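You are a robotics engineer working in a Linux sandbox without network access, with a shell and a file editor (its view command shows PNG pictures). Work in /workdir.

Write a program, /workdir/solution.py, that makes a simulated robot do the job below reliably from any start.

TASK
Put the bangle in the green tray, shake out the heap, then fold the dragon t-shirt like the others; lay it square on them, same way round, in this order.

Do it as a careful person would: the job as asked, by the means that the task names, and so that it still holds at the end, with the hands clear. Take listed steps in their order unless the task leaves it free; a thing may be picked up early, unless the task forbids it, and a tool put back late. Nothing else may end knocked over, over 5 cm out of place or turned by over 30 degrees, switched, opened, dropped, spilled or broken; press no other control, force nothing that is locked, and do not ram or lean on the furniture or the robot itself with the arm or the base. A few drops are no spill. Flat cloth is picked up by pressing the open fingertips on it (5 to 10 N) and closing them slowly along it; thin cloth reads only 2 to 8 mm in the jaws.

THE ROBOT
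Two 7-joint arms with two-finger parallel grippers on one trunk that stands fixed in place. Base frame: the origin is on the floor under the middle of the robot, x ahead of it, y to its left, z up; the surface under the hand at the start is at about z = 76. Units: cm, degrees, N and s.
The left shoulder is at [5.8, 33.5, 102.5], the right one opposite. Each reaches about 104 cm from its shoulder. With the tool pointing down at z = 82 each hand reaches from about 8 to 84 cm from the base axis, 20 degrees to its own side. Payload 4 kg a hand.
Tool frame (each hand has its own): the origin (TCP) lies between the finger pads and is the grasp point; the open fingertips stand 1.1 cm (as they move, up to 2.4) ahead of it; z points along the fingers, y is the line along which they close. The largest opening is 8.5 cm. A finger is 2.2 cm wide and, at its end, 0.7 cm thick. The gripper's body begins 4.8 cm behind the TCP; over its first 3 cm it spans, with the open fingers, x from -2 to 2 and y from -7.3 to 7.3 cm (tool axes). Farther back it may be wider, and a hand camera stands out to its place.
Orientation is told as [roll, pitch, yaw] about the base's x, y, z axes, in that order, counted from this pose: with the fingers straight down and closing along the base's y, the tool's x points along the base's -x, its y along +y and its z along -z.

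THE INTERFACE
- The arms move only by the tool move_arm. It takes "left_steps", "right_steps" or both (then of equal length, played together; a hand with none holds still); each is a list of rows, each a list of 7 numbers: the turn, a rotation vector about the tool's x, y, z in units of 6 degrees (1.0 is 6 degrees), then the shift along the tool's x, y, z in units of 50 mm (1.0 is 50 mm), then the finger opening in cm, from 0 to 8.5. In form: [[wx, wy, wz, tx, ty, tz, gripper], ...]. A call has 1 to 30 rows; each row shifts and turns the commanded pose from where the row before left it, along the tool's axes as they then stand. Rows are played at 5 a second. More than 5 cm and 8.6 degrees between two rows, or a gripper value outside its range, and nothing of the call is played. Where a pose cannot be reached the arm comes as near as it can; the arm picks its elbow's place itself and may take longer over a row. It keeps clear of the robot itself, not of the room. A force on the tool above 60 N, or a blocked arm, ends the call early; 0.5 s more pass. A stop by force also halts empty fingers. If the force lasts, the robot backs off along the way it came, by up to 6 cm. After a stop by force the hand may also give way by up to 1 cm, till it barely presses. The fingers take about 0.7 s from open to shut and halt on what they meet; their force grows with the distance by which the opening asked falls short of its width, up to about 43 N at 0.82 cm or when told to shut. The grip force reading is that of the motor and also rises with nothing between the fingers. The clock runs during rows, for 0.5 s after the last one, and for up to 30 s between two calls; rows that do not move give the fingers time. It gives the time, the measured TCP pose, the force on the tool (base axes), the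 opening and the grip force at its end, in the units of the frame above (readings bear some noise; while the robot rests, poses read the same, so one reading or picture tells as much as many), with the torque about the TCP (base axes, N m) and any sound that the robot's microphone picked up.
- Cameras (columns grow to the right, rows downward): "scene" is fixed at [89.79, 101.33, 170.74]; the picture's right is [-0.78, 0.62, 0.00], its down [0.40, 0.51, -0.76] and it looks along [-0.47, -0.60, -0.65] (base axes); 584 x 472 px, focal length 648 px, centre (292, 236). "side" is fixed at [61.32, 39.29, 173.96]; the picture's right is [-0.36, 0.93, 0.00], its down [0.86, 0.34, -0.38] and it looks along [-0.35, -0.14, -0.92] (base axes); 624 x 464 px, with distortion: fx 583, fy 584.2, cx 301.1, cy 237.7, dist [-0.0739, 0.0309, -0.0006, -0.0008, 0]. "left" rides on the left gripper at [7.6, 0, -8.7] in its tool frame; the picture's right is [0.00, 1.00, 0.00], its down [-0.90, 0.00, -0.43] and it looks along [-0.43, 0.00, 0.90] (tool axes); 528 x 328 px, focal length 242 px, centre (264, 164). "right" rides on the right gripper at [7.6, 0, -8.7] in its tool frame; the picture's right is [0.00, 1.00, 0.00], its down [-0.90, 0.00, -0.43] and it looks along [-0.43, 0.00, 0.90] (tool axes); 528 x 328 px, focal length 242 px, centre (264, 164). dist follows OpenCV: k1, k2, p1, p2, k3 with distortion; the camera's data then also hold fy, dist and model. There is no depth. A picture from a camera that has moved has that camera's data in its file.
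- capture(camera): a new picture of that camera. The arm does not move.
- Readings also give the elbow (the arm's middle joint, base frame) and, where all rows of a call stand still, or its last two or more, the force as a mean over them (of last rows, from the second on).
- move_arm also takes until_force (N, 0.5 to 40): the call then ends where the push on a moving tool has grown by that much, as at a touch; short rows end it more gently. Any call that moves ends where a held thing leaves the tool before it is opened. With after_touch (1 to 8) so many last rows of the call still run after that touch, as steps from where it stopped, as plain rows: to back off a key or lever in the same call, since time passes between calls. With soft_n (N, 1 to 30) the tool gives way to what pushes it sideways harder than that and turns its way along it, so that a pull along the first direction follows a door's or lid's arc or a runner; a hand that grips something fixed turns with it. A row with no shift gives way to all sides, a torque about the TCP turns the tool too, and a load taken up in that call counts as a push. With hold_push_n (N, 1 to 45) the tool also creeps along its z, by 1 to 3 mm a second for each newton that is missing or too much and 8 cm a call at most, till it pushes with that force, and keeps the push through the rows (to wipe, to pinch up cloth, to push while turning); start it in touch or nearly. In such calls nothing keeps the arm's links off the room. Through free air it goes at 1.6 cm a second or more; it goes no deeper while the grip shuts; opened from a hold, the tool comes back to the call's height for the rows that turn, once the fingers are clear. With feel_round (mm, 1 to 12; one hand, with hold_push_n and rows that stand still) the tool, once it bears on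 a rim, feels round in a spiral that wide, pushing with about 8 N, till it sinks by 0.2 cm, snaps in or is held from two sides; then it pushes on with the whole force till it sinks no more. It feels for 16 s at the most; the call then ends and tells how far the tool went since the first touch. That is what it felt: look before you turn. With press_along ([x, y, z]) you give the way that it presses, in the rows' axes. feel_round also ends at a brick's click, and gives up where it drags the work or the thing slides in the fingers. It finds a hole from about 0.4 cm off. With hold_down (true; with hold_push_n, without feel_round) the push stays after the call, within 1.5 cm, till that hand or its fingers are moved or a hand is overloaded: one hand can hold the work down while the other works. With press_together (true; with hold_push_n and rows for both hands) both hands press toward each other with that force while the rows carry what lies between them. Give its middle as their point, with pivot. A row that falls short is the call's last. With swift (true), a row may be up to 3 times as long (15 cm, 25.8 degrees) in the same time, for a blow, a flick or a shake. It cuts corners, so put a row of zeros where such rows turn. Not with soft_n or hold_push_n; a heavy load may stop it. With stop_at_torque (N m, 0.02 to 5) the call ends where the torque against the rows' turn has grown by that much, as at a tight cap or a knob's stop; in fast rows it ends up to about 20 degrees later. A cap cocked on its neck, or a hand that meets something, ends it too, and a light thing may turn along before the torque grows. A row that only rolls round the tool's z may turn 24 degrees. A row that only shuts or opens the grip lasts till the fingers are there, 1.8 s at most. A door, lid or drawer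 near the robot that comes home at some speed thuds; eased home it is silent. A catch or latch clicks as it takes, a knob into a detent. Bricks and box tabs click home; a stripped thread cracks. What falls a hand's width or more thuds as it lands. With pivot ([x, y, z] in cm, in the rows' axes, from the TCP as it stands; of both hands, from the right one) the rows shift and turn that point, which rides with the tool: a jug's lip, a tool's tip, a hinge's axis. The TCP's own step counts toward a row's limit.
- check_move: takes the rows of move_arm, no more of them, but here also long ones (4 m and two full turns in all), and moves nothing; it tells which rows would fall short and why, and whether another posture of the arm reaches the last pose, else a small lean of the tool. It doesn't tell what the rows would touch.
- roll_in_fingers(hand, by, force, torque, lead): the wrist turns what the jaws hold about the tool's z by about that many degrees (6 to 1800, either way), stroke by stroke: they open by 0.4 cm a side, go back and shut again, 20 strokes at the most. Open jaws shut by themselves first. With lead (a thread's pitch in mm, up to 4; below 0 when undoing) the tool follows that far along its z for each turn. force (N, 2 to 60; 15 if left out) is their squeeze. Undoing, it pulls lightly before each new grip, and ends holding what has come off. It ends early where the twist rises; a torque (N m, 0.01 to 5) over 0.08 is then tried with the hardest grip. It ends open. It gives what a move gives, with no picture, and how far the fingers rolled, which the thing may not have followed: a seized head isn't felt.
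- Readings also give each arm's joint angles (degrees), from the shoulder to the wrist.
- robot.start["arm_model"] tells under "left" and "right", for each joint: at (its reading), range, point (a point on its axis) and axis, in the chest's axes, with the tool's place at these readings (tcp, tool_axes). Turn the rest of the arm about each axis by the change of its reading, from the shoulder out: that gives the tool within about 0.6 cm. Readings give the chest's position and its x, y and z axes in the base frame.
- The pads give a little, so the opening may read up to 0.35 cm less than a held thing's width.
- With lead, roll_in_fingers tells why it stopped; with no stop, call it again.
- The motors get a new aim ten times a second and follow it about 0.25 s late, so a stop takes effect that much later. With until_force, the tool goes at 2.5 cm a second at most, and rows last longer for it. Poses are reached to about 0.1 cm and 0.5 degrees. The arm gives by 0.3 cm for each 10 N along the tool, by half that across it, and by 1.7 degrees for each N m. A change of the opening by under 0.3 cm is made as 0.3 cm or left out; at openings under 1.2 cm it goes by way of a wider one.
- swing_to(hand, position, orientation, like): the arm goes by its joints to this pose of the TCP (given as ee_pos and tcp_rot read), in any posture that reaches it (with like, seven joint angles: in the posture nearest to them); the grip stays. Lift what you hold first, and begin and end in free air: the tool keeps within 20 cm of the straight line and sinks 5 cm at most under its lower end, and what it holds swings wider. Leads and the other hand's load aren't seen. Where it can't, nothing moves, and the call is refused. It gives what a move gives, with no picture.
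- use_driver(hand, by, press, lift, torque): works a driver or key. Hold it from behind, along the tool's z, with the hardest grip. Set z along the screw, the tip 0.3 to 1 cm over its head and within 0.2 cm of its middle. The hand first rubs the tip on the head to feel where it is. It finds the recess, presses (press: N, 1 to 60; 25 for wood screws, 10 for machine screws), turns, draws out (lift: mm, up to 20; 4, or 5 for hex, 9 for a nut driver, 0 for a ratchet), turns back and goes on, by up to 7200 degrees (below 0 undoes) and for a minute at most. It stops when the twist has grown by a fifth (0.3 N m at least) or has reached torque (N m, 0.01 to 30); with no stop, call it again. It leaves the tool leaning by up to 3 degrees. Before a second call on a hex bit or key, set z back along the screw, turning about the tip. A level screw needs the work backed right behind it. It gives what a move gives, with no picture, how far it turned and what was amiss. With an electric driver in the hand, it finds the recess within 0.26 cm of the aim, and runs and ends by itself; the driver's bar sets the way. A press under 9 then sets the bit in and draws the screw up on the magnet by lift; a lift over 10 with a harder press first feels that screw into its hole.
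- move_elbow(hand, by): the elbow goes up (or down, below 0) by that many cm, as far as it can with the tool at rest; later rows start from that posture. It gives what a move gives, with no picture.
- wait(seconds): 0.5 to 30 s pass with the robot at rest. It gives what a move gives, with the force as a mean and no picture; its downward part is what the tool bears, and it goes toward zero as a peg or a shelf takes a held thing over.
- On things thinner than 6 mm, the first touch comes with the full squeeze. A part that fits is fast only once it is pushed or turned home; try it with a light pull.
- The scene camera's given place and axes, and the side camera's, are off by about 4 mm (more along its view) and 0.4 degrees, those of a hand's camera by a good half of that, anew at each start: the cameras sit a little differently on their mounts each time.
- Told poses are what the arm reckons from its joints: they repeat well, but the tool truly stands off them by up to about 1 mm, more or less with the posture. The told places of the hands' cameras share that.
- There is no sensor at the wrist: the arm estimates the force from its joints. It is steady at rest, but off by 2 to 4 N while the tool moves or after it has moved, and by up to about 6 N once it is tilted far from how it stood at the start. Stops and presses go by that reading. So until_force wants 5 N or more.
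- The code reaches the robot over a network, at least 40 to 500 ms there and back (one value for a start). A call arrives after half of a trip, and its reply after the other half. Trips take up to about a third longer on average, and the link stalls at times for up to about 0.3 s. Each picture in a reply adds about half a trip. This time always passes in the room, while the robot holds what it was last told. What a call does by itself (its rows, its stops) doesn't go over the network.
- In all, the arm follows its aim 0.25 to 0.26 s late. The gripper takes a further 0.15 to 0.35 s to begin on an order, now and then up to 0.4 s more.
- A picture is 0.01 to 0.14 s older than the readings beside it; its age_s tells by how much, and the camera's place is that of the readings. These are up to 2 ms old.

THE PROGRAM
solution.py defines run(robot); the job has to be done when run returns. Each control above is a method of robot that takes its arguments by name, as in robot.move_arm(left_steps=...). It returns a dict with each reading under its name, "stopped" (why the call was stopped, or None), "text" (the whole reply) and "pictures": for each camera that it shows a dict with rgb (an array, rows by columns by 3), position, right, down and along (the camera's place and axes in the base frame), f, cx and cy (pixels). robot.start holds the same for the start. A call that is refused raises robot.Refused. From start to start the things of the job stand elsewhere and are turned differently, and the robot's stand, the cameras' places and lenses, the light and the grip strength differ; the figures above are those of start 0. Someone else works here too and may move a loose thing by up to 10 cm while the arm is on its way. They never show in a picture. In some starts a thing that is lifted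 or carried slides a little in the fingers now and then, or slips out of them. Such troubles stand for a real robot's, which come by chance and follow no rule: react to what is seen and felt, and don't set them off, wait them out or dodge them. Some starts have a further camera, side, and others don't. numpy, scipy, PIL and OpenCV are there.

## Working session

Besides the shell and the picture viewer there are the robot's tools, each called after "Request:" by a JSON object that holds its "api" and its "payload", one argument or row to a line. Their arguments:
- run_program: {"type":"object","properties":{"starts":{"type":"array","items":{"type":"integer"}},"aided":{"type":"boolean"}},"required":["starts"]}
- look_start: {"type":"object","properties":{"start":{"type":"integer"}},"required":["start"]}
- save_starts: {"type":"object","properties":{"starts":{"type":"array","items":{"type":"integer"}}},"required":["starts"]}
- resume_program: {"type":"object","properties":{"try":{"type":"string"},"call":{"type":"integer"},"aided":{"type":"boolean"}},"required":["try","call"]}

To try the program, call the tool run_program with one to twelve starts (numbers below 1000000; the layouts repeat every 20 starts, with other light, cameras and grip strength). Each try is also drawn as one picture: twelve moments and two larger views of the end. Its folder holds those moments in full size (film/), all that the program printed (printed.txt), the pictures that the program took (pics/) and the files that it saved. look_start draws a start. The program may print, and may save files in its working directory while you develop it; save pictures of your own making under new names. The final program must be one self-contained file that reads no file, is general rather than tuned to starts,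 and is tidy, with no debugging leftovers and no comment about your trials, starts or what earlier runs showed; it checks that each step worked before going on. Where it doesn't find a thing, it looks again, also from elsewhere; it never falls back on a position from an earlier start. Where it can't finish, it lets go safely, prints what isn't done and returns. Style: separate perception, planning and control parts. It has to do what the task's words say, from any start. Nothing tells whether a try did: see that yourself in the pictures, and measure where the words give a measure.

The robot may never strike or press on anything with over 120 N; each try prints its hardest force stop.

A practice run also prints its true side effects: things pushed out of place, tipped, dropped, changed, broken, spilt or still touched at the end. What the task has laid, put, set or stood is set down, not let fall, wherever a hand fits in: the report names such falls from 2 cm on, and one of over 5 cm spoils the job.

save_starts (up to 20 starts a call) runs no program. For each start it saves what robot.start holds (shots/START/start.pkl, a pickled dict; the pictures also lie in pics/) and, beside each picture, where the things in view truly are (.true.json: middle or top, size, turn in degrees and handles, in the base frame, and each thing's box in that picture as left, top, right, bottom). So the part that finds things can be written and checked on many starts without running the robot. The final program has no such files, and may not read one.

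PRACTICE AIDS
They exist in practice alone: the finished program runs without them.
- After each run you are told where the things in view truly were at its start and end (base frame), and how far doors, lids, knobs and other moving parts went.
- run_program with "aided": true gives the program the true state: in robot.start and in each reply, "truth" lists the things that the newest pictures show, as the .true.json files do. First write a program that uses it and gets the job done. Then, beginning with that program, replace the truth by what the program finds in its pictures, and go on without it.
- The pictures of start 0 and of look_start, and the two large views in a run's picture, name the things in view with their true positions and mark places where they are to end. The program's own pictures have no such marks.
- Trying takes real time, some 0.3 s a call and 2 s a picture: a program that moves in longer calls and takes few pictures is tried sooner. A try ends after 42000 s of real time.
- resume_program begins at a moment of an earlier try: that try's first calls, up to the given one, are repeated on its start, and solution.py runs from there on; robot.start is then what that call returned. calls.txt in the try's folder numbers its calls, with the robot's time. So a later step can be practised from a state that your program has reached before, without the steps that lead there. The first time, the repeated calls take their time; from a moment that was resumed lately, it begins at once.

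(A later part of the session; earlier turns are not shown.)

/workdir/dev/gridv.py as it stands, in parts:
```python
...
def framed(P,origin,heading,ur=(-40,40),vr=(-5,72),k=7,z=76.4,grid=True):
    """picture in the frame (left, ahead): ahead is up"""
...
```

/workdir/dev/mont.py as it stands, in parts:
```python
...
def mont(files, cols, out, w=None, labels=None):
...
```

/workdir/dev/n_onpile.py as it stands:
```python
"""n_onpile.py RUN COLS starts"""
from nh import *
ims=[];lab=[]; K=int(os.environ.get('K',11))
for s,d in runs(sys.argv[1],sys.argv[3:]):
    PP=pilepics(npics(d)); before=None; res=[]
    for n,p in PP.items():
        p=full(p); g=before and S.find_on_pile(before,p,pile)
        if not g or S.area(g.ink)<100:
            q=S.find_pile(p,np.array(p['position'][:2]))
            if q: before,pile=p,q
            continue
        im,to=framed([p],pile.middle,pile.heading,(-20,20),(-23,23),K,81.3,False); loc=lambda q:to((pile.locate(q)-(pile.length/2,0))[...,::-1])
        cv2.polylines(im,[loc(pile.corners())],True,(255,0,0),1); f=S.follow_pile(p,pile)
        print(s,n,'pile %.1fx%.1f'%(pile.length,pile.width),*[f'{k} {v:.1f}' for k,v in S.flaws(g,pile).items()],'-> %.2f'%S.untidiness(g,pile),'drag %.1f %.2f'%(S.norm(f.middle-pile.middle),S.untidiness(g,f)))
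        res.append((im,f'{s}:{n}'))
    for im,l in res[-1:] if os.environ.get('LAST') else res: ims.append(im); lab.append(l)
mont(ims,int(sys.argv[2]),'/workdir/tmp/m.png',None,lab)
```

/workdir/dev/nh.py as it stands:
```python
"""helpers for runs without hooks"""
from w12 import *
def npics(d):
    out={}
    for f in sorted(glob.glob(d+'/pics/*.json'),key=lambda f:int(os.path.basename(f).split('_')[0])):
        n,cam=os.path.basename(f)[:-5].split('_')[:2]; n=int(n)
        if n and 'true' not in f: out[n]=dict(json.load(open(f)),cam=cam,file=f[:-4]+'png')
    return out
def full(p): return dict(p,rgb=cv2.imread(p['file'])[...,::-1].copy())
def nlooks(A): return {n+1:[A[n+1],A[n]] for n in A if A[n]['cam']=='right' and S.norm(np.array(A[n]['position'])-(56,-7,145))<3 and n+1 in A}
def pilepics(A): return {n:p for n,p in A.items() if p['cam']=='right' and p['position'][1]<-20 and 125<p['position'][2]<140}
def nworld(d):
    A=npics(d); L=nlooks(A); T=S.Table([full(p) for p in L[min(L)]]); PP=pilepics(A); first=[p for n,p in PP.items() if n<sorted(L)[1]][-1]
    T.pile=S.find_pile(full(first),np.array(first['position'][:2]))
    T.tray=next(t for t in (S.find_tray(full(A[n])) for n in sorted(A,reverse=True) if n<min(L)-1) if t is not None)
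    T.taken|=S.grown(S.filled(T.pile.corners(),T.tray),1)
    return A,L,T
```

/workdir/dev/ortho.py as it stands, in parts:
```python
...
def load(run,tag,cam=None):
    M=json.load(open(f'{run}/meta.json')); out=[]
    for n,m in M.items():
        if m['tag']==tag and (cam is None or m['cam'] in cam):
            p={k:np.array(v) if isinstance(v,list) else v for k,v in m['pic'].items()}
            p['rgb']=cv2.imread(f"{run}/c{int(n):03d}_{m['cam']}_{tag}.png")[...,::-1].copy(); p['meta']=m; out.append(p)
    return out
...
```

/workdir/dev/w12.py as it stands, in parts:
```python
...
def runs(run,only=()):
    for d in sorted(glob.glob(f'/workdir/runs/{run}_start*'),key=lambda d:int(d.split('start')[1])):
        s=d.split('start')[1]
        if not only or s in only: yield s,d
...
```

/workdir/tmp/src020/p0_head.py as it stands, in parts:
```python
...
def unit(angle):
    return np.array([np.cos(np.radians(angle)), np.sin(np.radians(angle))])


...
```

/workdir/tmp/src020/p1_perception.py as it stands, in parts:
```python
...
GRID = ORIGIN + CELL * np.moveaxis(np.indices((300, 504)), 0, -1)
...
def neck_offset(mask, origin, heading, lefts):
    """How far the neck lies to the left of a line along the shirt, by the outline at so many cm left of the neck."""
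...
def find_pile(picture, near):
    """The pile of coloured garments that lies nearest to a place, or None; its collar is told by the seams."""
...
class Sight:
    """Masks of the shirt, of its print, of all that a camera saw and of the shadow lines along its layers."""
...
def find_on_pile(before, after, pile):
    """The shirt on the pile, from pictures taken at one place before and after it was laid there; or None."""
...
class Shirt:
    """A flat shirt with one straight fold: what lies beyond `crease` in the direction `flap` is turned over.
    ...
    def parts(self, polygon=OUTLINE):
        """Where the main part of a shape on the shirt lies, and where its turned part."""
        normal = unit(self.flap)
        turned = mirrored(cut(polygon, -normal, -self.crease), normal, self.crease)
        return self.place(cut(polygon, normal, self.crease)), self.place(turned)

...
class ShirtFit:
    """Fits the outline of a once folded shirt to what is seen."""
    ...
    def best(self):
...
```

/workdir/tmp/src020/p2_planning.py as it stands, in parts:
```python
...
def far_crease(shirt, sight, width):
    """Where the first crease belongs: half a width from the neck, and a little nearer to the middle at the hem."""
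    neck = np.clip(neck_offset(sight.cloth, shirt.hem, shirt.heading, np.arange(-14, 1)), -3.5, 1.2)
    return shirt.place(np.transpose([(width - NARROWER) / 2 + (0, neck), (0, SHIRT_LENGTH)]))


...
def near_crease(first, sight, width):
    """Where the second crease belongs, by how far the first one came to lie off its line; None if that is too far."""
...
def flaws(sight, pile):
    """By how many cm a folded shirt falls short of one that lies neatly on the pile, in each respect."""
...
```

```bash
cd /workdir/dev; cat w12.py gridv.py; cat t_neck2.py; python3 n_onpile.py 020 6; nproc; free -g
```

```text
"""world of a run: table, looks by tag"""
from gridv import *
import re,glob,pickle,os
np.set_printoptions(precision=1,suppress=True,linewidth=200)
def runs(run,only=()):
    for d in sorted(glob.glob(f'/workdir/runs/{run}_start*'),key=lambda d:int(d.split('start')[1])):
        s=d.split('start')[1]
        if not only or s in only: yield s,d
def table(d,L=None):
    L=L or looks(d); T=S.Table(L[min(L)]); A=list(pics(d).values())
    p=truth(A,'folded orange'); t=truth(A,'green tray')
    if p:
        pile=S.Stack(np.array(p['centre'][:2])-[0,.7],90+S.wrap(p['yaw'],90),36.5,28.3)
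        tray=S.Stack(np.array(t['centre'][:2]),t['yaw'],13,13).corners()
        T.taken|=S.grown(S.filled(pile.corners(),tray),1); T.pile,T.tray=pile,tray
    return T
from looks import *
def framed(P,origin,heading,ur=(-40,40),vr=(-5,72),k=7,z=76.4,grid=True):
    """picture in the frame (left, ahead): ahead is up"""
    u=np.arange(ur[1],ur[0],-1/k); v=np.arange(vr[1],vr[0],-1/k); W=S.Shirt(np.array(origin,float),heading).place(np.stack(np.meshgrid(u,v),-1))
    acc=0;ws=1e-30
    for p in P:
        r=np.dstack([W,np.full(W.shape[:2],z)])-p['position']; a=r@p['along']; px=[(p[c]+p['f']*(r@p[x])/a).astype(np.float32) for c,x in(('cx','right'),('cy','down'))]
        w=S.lookup(S.TopView(p,z).seen*1.0,W)**8/(400+S.norm(W-p['position'][:2])**2)**8
        acc=acc+w[...,None]*cv2.remap(p['rgb'],*px,cv2.INTER_CUBIC); ws=ws+w[...,None]
    im=np.ascontiguousarray((acc/ws).clip(0,255).astype(np.uint8)[...,::-1]); to=lambda q:np.round((np.array([ur[1],vr[1]])-np.array(q))*k).astype(np.int32)
    if grid:
        for a in range(-60,61,5):
            for b in range(-60,81,5): cv2.circle(im,tuple(map(int,to((a,b)))),2 if a%10==0 and b%10==0 else 1,(255,0,0) if a and b else (0,0,255),-1)
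    return im,to
if __name__=='__main__':
    ims=[]
    for s,n in((5,81),(2,105),(5,121),(2,87),(5,103),(12,115)):
        P=looks(f'/workdir/runs/007_start{s}')[n]; t=truth(P); c=np.array(t['own_corners'])[:,:2]; o=c[:2].mean(0); nk=np.array(t['neck'][:2])
        if len(ims)>2: hd=S.box_round(S.filled(np.array([c[1],c[2],c[2]+.01])),0).heading if 0 else {2:-113.5,5:-110,12:-85.5}[s]; o=nk-62*S.unit(hd)
        else: hd=S.bearing(nk-o)
        im,to=framed(P,o,hd); cv2.polylines(im,[to(S.OUTLINE)],True,(0,150,0),1); ims.append(im)
    mont(ims,3,'/workdir/tmp/m.png')
from w12 import *
ims=[];lab=[]
for name,m,hem,hd,t in pickle.load(open('/workdir/tmp/necks.pkl','rb')):
    if name not in ('3:111','5:141','19:118','24:79','27:154','28:96','31:132','32:142','37:102','20:80','23:98','34:130'): continue
    s,n=name.split(':'); P=looks(f'/workdir/runs/01{1+(int(s)>19)}_start{s}')[int(n)]
    im,to=framed(P,hem,hd,(-38,38),(36,72),7,grid=False); loc=lambda p:((np.array(p[:2])-hem)@S.unit(hd+90),(np.array(p[:2])-hem)@S.unit(hd))
    for p,c in ((t['neck'],(255,0,255)),(S.find_neck(m,hem,hd),(255,0,0))): cv2.circle(im,tuple(map(int,to(loc(p)))),3,c,-1)
    for l,r in zip(*S.skyline(m,hem,hd)): cv2.circle(im,tuple(map(int,to((l,r)))),1,(0,150,0),-1)
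    ims.append(im); lab.append(name)
mont(ims,3,'/workdir/tmp/m.png',532,lab)
100 151 pile 36.3x28.6 length 1.3 width 0.9 sides 0.6 layers 0.0 collar -0.5 print -0.2 ridges 0.3 place 1.5 -> 0.94 drag 0.6 0.94
103 150 pile 36.3x28.2 length 1.2 width 0.5 sides 0.4 layers 0.0 collar 0.2 print 0.0 ridges 0.9 place 1.4 -> 0.89 drag 0.5 0.89
104 151 pile 36.0x28.2 length -0.6 width 1.0 sides 0.4 layers 0.0 collar 0.2 print -0.7 ridges 1.2 place 0.9 -> 0.51 drag 0.0 0.51
106 310 pile 35.8x28.2 length 1.0 width 2.2 sides 0.7 layers 0.0 collar -4.5 print -4.2 ridges 1.6 place 1.9 -> 1.80 drag 0.2 1.80
106 406 pile 36.1x28.2 length 0.4 width 1.2 sides 0.3 layers 0.0 collar -0.8 print -0.2 ridges 0.9 place 1.1 -> 0.58 drag 1.2 0.58
109 154 pile 35.9x28.1 length -1.3 width 0.9 sides 0.9 layers 0.0 collar -2.5 print -0.8 ridges 0.7 place 1.2 -> 1.00 drag 0.0 1.00
110 177 pile 36.1x28.2 length 0.5 width 0.7 sides 0.4 layers 0.0 collar -0.2 print -0.2 ridges 0.9 place 0.8 -> 0.37 drag 1.2 0.37
111 333 pile 36.2x28.2 length 0.9 width 2.2 sides 0.3 layers 0.0 collar -1.5 print -0.6 ridges 0.6 place 1.6 -> 1.08 drag 0.9 1.08
111 427 pile 36.0x28.2 length 0.7 width 1.5 sides 0.8 layers 0.0 collar -2.2 print -1.3 ridges 0.9 place 0.9 -> 0.90 drag 0.9 0.90
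113 237 pile 36.3x28.5 length 1.1 width -0.2 sides 1.0 layers 0.0 collar 0.2 print -0.1 ridges 1.2 place 1.1 -> 0.81 drag 0.0 0.81
114 215 pile 36.2x28.3 length 0.3 width -0.4 sides 0.8 layers 0.0 collar -3.0 print -3.6 ridges 0.7 place 1.1 -> 1.20 drag 0.1 1.20
114 571 pile 36.2x28.4 length -3.5 width 2.6 sides 1.9 layers 0.0 collar -4.5 print -0.9 ridges 1.4 place 2.0 -> 2.49 drag 0.0 2.49
114 682 pile 36.2x28.4 length -0.1 width 0.5 sides 0.9 layers 0.0 collar -3.2 print -2.6 ridges 0.3 place 1.5 -> 1.30 drag 0.4 1.30
114 792 pile 36.2x28.3 length 0.2 width 1.3 sides 1.9 layers 0.0 collar -2.8 print -0.7 ridges 1.6 place 1.2 -> 1.26 drag 0.0 1.26
115 149 pile 36.3x28.5 length 0.8 width 1.9 sides 0.8 layers 0.0 collar -0.8 print -0.3 ridges 0.8 place 1.3 -> 0.96 drag 0.7 0.96
118 263 pile 36.3x28.3 length 0.1 width 2.1 sides 0.9 layers 0.0 collar -2.8 print -4.9 ridges 1.9 place 1.2 -> 1.39 drag 0.0 1.39
118 412 pile 36.3x28.2 length 1.3 width 1.3 sides 0.9 layers 0.0 collar -0.8 print -1.8 ridges 0.6 place 1.1 -> 0.94 drag 0.0 0.94
119 197 pile 35.7x28.2 length -2.3 width 3.7 sides 1.4 layers 0.0 collar -4.2 print -3.1 ridges 1.8 place 1.5 -> 1.84 drag 0.0 1.84
119 320 pile 35.7x28.2 length -0.3 width 0.6 sides 0.3 layers 0.0 collar -0.8 print -2.8 ridges 1.2 place 0.9 -> 0.79 drag 0.0 0.79
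2
               total        used        free      shared  buff/cache   available
Mem:               3           0           3           0           0           3
Swap:              0           0           0
```

View /workdir/tmp/m.png

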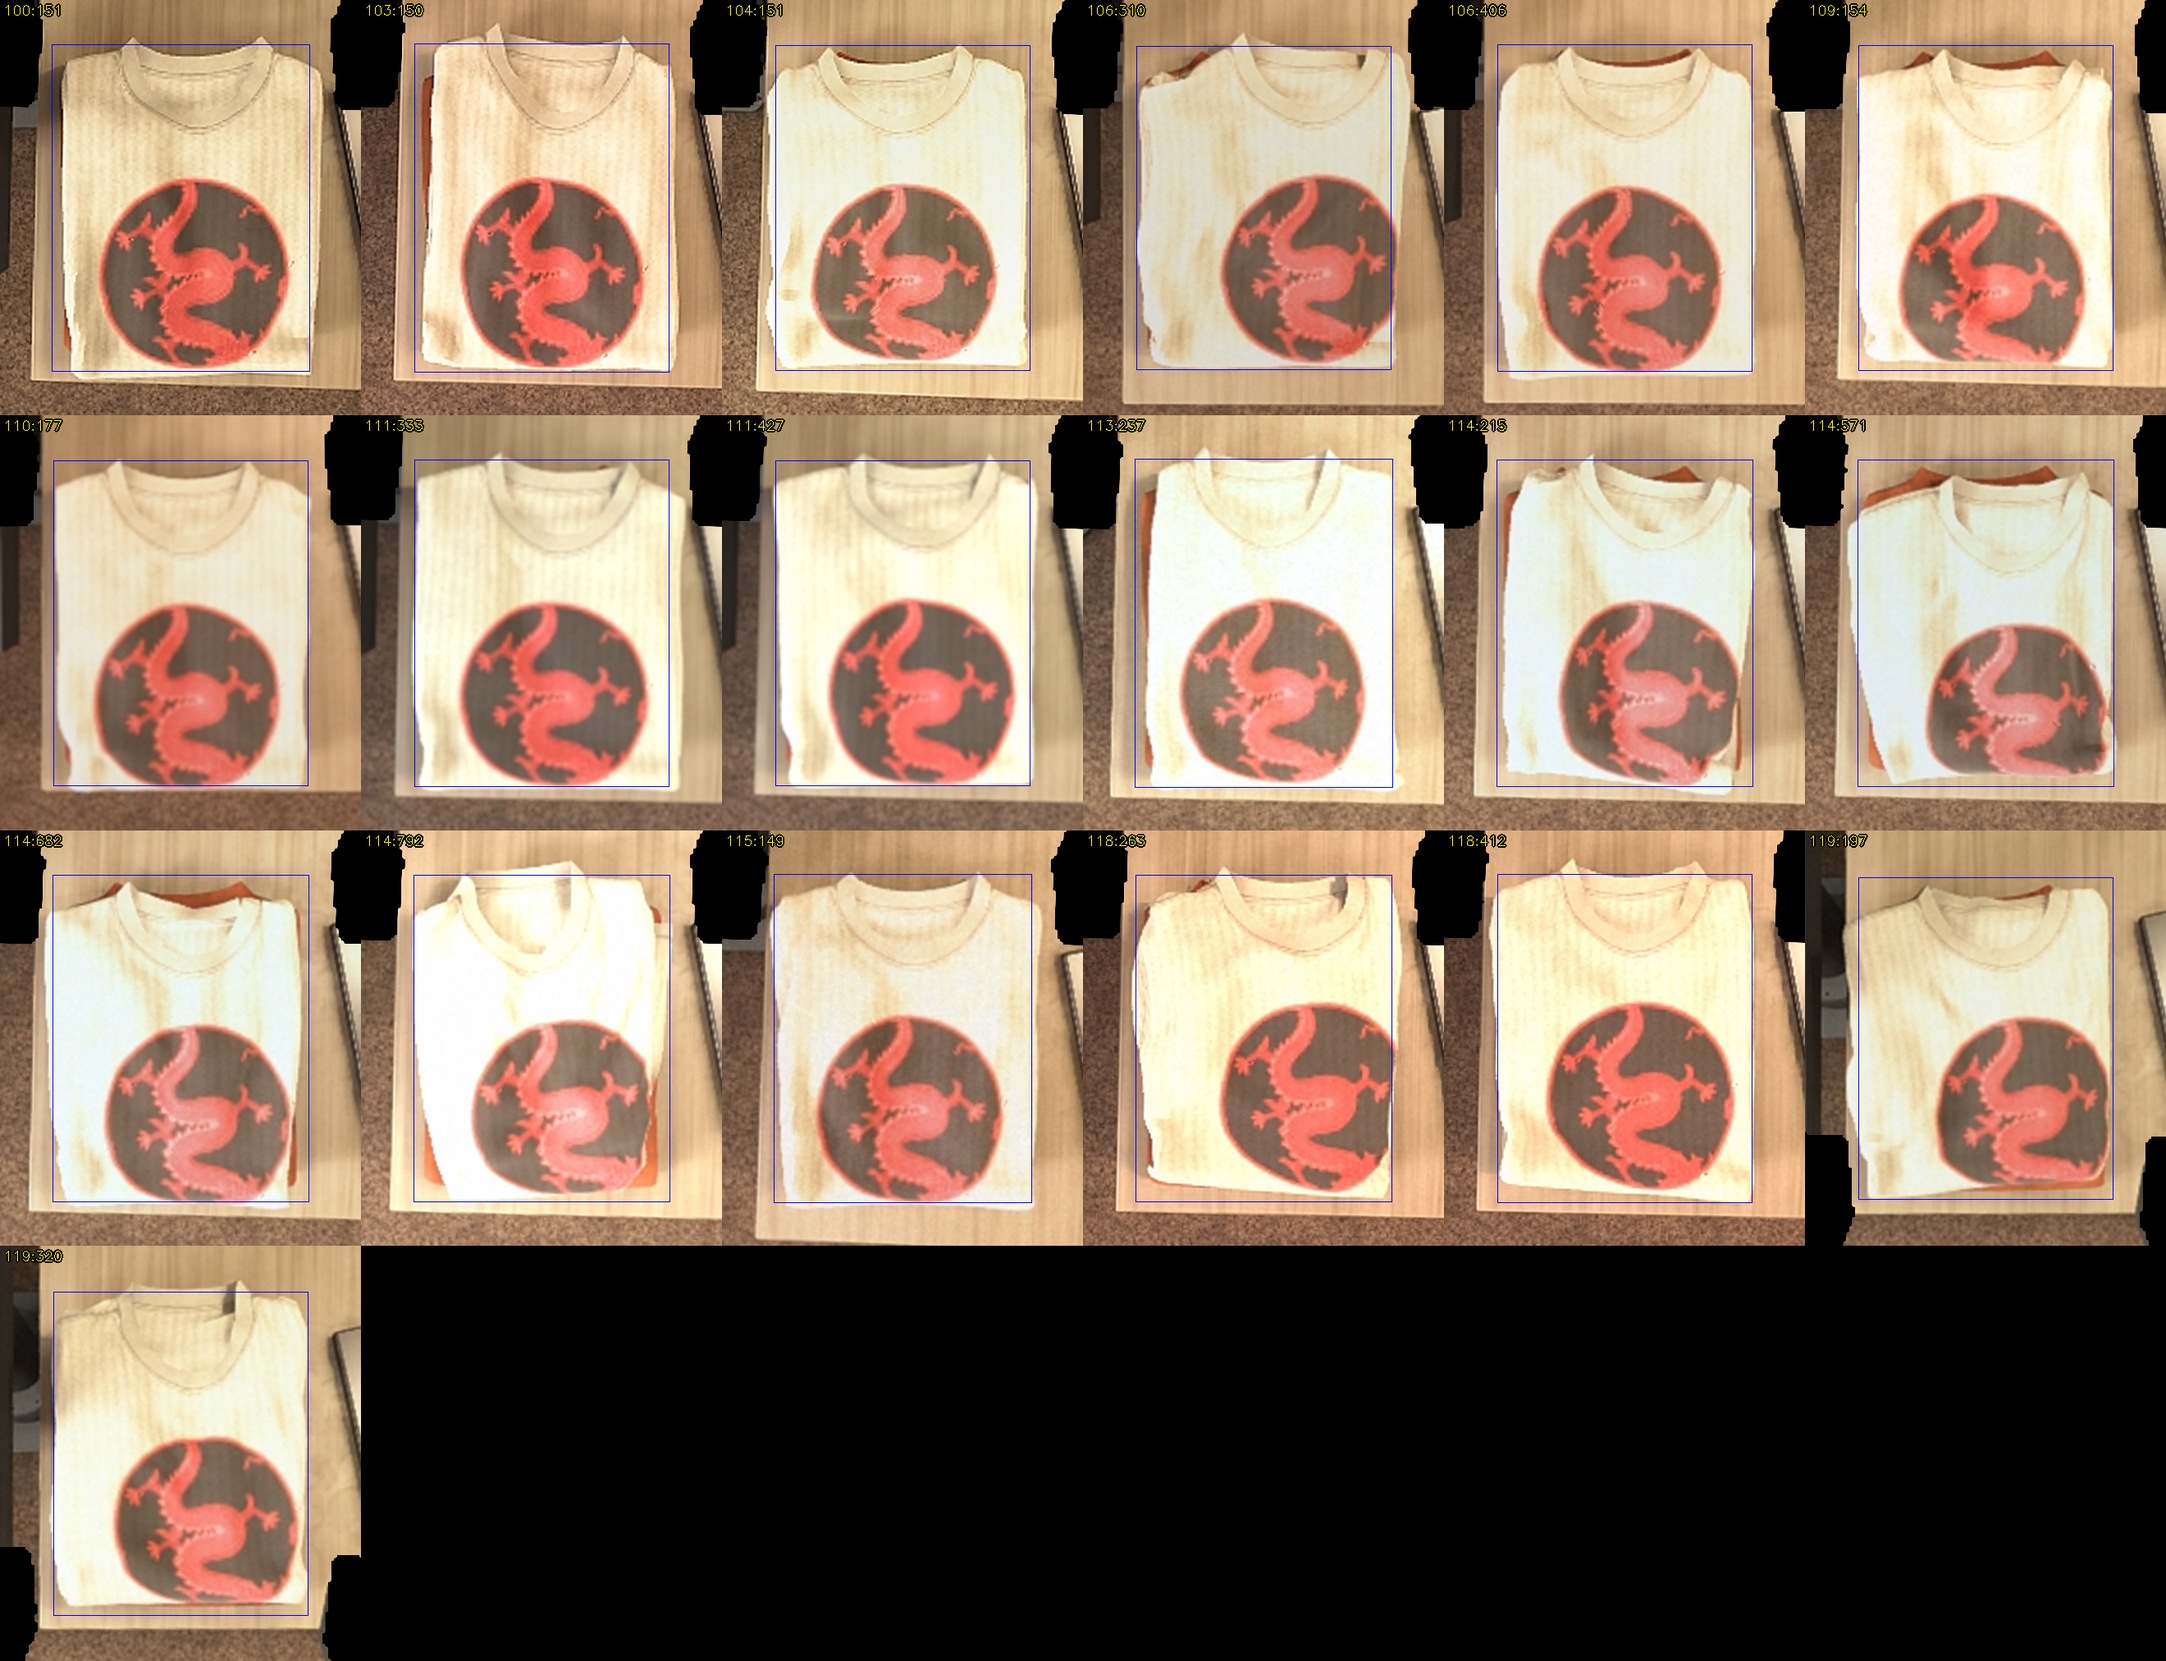

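```bash
cd /workdir/dev; cat > n_chain.py <<'E'
"""n_chain.py RUN starts: for each packet laid on the pile, the looks before it; saved to tmp/chain_RUN.pkl"""
from nh import *
out=[]
for s,d in runs(sys.argv[1],sys.argv[2:]):
    A,L,T=nworld(d); PP=pilepics(A); keys=sorted(L)
    # cross folds: a right-camera picture that is neither a lookout nor a pile view
    hems=[n for n,p in A.items() if p['cam']=='right' and n+1 not in L and n not in PP and n>keys[0]]
    for h in hems:
        pre=[k for k in keys if k<h][-3:]; post=[k for k in keys if k>h][:1]
        if not post: continue
        sights=[T.shirt([full(p) for p in L[k]]) for k in pre+post]
        shirt=S.ShirtFit(sights[0]).best()
        nxt=[k for k in keys if k>post[0]][:1] or [1e9]
        on=[n for n in PP if post[0]<n<nxt[0]]; before=[n for n in PP if n<post[0]][-1]
        fl=None
        if on:
            b=full(PP[before]); pile=S.find_pile(b,np.array(b['position'][:2])); g=S.find_on_pile(b,full(PP[on[0]]),pile)
            fl=g and S.flaws(g,pile)
        neck=S.neck_offset(sights[0].cloth,shirt.hem,shirt.heading,np.arange(-14,1))
        ft=S.flaws(sights[3],T.pile)
        print(s,pre,post,'hd %.0f misfit %.3f crease %.1f flap %.0f neck %.2f'%(shirt.heading,shirt.misfit,shirt.crease,shirt.flap%360,neck),'| table collar %.1f print %.1f'%(ft['collar'],ft['print']),'| pile',fl and 'collar %.1f print %.1f w %.1f'%(fl['collar'],fl['print'],fl['width']),flush=True)
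        out.append(dict(s=s,d=d,keys=pre+post,L=[L[k] for k in pre+post],sights=[{k:np.packbits(getattr(g,k)) for k in('cloth','ink','seen')} for g in sights],shirt=shirt.__dict__,pile=T.pile.__dict__,fl=fl,ft=ft,neck=neck))
pickle.dump(out,open(f'/workdir/tmp/chain_{sys.argv[1]}.pkl','wb'))
E
time python3 n_chain.py 020
```

```text
100 [98, 114, 124] [140] hd -105 misfit 0.032 crease 27.3 flap 1 neck 0.50 | table collar -0.2 print 1.6 | pile collar -0.5 print -0.2 w 0.9
103 [98, 113, 123] [139] hd 243 misfit 0.048 crease 17.2 flap 350 neck 0.25 | table collar 3.0 print 2.2 | pile collar 0.2 print 0.0 w 0.5
104 [100, 115, 125] [141] hd -111 misfit 0.028 crease 27.4 flap 2 neck -0.50 | table collar -1.2 print -2.3 | pile collar 0.2 print -0.7 w 1.0
106 [262, 277, 285] [300] hd 255 misfit 0.059 crease 20.8 flap 356 neck -4.50 | table collar -2.5 print -4.1 | pile collar -4.5 print -4.2 w 2.2
106 [359, 373, 381] [396] hd 256 misfit 0.040 crease 24.4 flap 357 neck -0.50 | table collar -0.5 print 2.1 | pile collar -0.8 print -0.2 w 1.2
109 [98, 118, 127] [143] hd 254 misfit 0.032 crease 20.8 flap 356 neck -1.50 | table collar 2.0 print -2.6 | pile collar -2.5 print -0.8 w 0.9
110 [126, 141, 150] [166] hd -102 misfit 0.027 crease 27.4 flap 2 neck -0.25 | table collar 1.2 print -0.4 | pile collar -0.2 print -0.2 w 0.7
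111 [286, 300, 309] [324] hd 245 misfit 0.026 crease 22.3 flap 357 neck -1.25 | table collar -3.0 print -0.4 | pile collar -1.5 print -0.6 w 2.2
111 [380, 394, 402] [417] hd -114 misfit 0.029 crease 27.7 flap 1 neck -1.50 | table collar 0.8 print -0.8 | pile collar -2.2 print -1.3 w 1.5
113 [104, 115, 124] [141] hd 270 misfit 0.027 crease 20.2 flap 355 neck -0.50 | table collar -1.8 print 0.6 | pile None
113 [192, 202, 211] [227] hd 274 misfit 0.033 crease 24.8 flap 1 neck -0.75 | table collar 0.5 print -0.6 | pile collar 0.2 print -0.1 w -0.2
114 [169, 178, 187] [204] hd 270 misfit 0.024 crease 22.3 flap 357 neck -0.75 | table collar 1.5 print -3.4 | pile collar -3.0 print -3.6 w -0.4
114 [288, 297, 305] [320] hd 265 misfit 0.037 crease 19.3 flap 353 neck -0.50 | table collar -1.5 print -0.1 | pile None
114 [527, 536, 544] [561] hd -86 misfit 0.043 crease 22.9 flap 358 neck -0.50 | table collar 0.0 print -3.2 | pile collar -4.5 print -0.9 w 2.6
114 [642, 650, 658] [672] hd 274 misfit 0.048 crease 23.1 flap 358 neck -2.25 | table collar 2.5 print -2.8 | pile collar -3.2 print -2.6 w 0.5
114 [750, 759, 767] [783] hd 271 misfit 0.085 crease 18.4 flap 355 neck -1.50 | table collar 0.5 print -2.9 | pile collar -2.8 print -0.7 w 1.3
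115 [97, 112, 122] [138] hd -113 misfit 0.044 crease 28.6 flap 2 neck 0.50 | table collar -2.5 print -0.2 | pile collar -0.8 print -0.3 w 1.9
118 [100, 109, 119] [135] hd 272 misfit 0.042 crease 20.6 flap 355 neck -0.50 | table collar -0.2 print -0.1 | pile None
118 [214, 229, 237] [253] hd 277 misfit 0.046 crease 22.0 flap 358 neck -1.75 | table collar 1.5 print -4.3 | pile collar -2.8 print -4.9 w 2.1
118 [371, 380, 388] [403] hd 275 misfit 0.019 crease 22.1 flap 355 neck -0.50 | table collar -1.5 print -2.0 | pile collar -0.8 print -1.8 w 1.3
119 [146, 161, 170] [187] hd -99 misfit 0.060 crease 26.9 flap 3 neck -1.50 | table collar -2.5 print -4.5 | pile collar -4.2 print -3.1 w 3.7
119 [272, 286, 294] [310] hd 257 misfit 0.064 crease 18.4 flap 354 neck -0.25 | table collar 1.0 print -2.0 | pile collar -0.8 print -2.8 w 0.6
real	0m25.232s
user	0m24.963s
sys	0m0.296s
```

```bash
cd /workdir/dev; cat > n_stage.py <<'E'
"""n_stage.py RUN idx...: flat, after first fold, strip, in the shirt's frame"""
from nh import *
C=pickle.load(open(f'/workdir/tmp/chain_{sys.argv[1]}.pkl','rb')); ims=[];lab=[]
def sight(c,i): return S.Sight(*[np.unpackbits(c['sights'][i][k]).reshape(S.GRID.shape[:2])>0 for k in('cloth','ink','seen')])
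if __name__=='__main__':
  for i in map(int,sys.argv[2:]):
    c=C[i]; shirt=S.Shirt(**c['shirt']); w=c['pile']['width']; g0,g1,g2=[sight(c,k) for k in range(3)]
    loc=lambda p:np.stack([(p-shirt.hem)@S.unit(shirt.heading+90),(p-shirt.hem)@S.unit(shirt.heading)],-1)
    first=S.far_crease(shirt,g0,w); second=S.near_crease(first,g1,w)
    for k in range(3):
        im,to=framed([full(p) for p in c['L'][k]],shirt.hem,shirt.heading,(-38,38) if k==0 else (-38,22) if k==1 else (-22,22),(-5,72),7,grid=False)
        im=(255*(im/255.)**2.2).astype(np.uint8)
        if k==0:
            for part in shirt.parts():
                if len(part): cv2.polylines(im,[to(loc(part))],True,(0,150,0),1)
        cv2.polylines(im,[to(loc(first))],False,(255,0,0),1)
        if k and second is not None: cv2.polylines(im,[to(loc(second))],False,(0,0,255),1)
        ims.append(im)
    row=np.hstack(ims[-3:]); ims[-3:]=[row]; lab.append(f"{i} {c['s']}:{c['keys'][0]} "+('collar %.1f print %.1f'%(c['fl']['collar'],c['fl']['print']) if c['fl'] else ''))
  mont(ims,2,'/workdir/tmp/m.png',None,lab)
E
python3 n_stage.py 020 0 2 3 11 18 20
```

```text
(no output)
```

View /workdir/tmp/m.png

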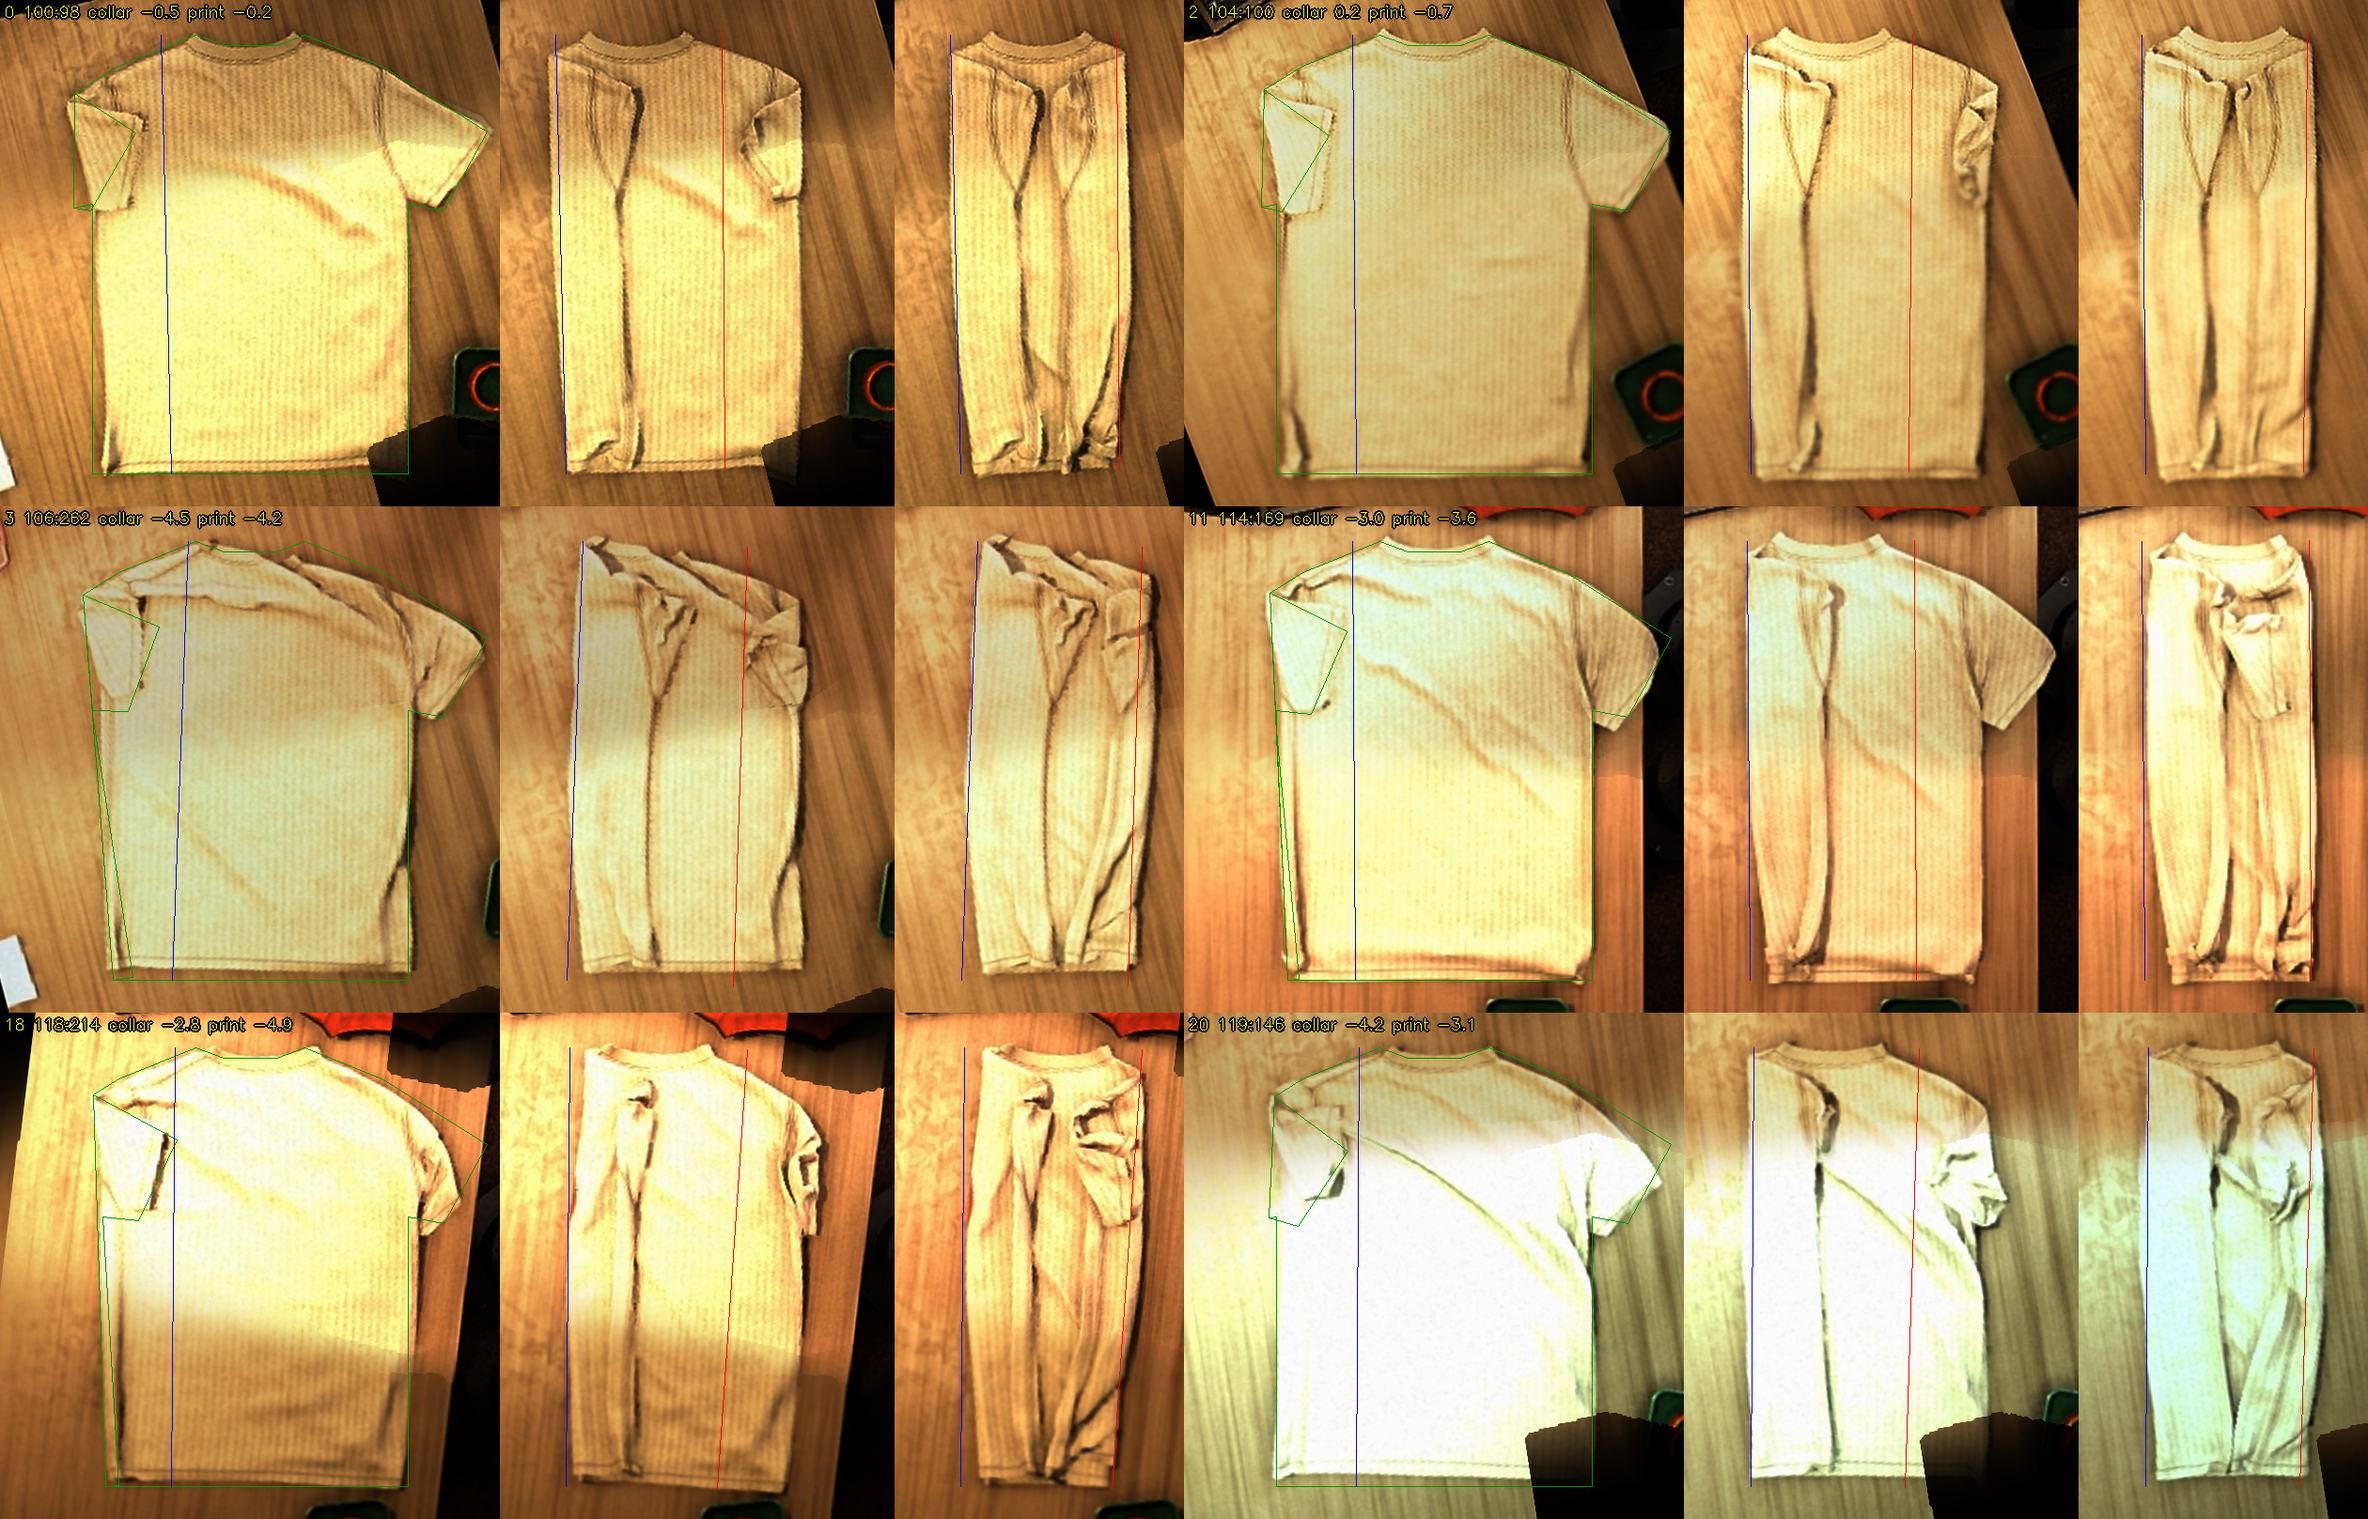

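```bash
cd /workdir/dev; ls ../runs | sed 's/_start.*//' | sort | uniq -c | tail -8; ls ../runs/019_start81 | head -20; ls ../runs/019_start81/pics | head; diff <(sed -n '/^def far_crease/,/^def over_hem/p' ../runs/019_start81/solution.py) <(sed -n '/^def far_crease/,/^def over_hem/p' ../solution.py); diff <(sed -n '/^def far_crease/,/^def over_hem/p' ../runs/016_start60/solution.py) <(sed -n '/^def far_crease/,/^def over_hem/p' ../solution.py); grep -h "^SLEEVE_CREASE\|^FOLD_TAKES" ../runs/01[569]_start{41,60,81}/solution.py 2>/dev/null
```

```text
      4 013
      2 014
     12 015
     12 016
      4 017
      3 018
     12 019
     12 020
c004_left_put_bangle_away.search.png
c006_left_put_bangle_away.search.png
c008_left_put_bangle_away.search.png
c013_left_put_bangle_away.carry_bangle.png
c015_left_put_bangle_away.carry_bangle.png
c020_left_put_bangle_away.search.png
c022_left_put_bangle_away.search.png
c024_left_put_bangle_away.search.png
c026_left_put_bangle_away.search.png
c028_right_survey.png
c029_left_survey.png
c032_right_survey.measure_pile.png
c034_right_open_out.png
c035_left_open_out.png
c043_right_open_out.shake_out.png
c044_left_open_out.shake_out.png
c054_right_open_out.shake_out.spread.png
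c055_left_open_out.shake_out.spread.png
c066_right_open_out.png
c067_left_open_out.png
9c9
<     return shirt.misfit < 0.065 + 0.002 * attempt and not shirt.face_up and lies_open(shirt) and abs(wrap(shirt.heading + 100)) < 35 \
---
>     return shirt.misfit < 0.065 + 0.001 * attempt and not shirt.face_up and lies_open(shirt) and abs(wrap(shirt.heading + 100)) < 35 \
9c9
<     return shirt.misfit < 0.065 + 0.002 * attempt and not shirt.face_up and lies_open(shirt) and abs(wrap(shirt.heading + 100)) < 35 \
---
>     return shirt.misfit < 0.065 + 0.001 * attempt and not shirt.face_up and lies_open(shirt) and abs(wrap(shirt.heading + 100)) < 35 \
SLEEVE_CREASE, NARROWER = 24.5, np.array([3.7, 0.6])
FOLD_TAKES, PINCH_DRAGS, HEM_TRAILS, LET_GO = 1.0, 0.8, 23.5, 2.4
SLEEVE_CREASE, NARROWER = 24.5, np.array([4.4, 2.2])
FOLD_TAKES, PINCH_DRAGS, HEM_TRAILS, CARRYING_LENGTHENS, LET_GO = 1.0, 0.8, 23.5, 1.4, 2.4
SLEEVE_CREASE, NARROWER = 24.5, np.array([4.4, 2.2])
FOLD_TAKES, PINCH_DRAGS, HEM_TRAILS, CARRYING_LENGTHENS, LET_GO = 1.0, 0.8, 23.5, 1.4, 2.4ls: cannot access '../runs/019_start81/pics': No such file or directory
```

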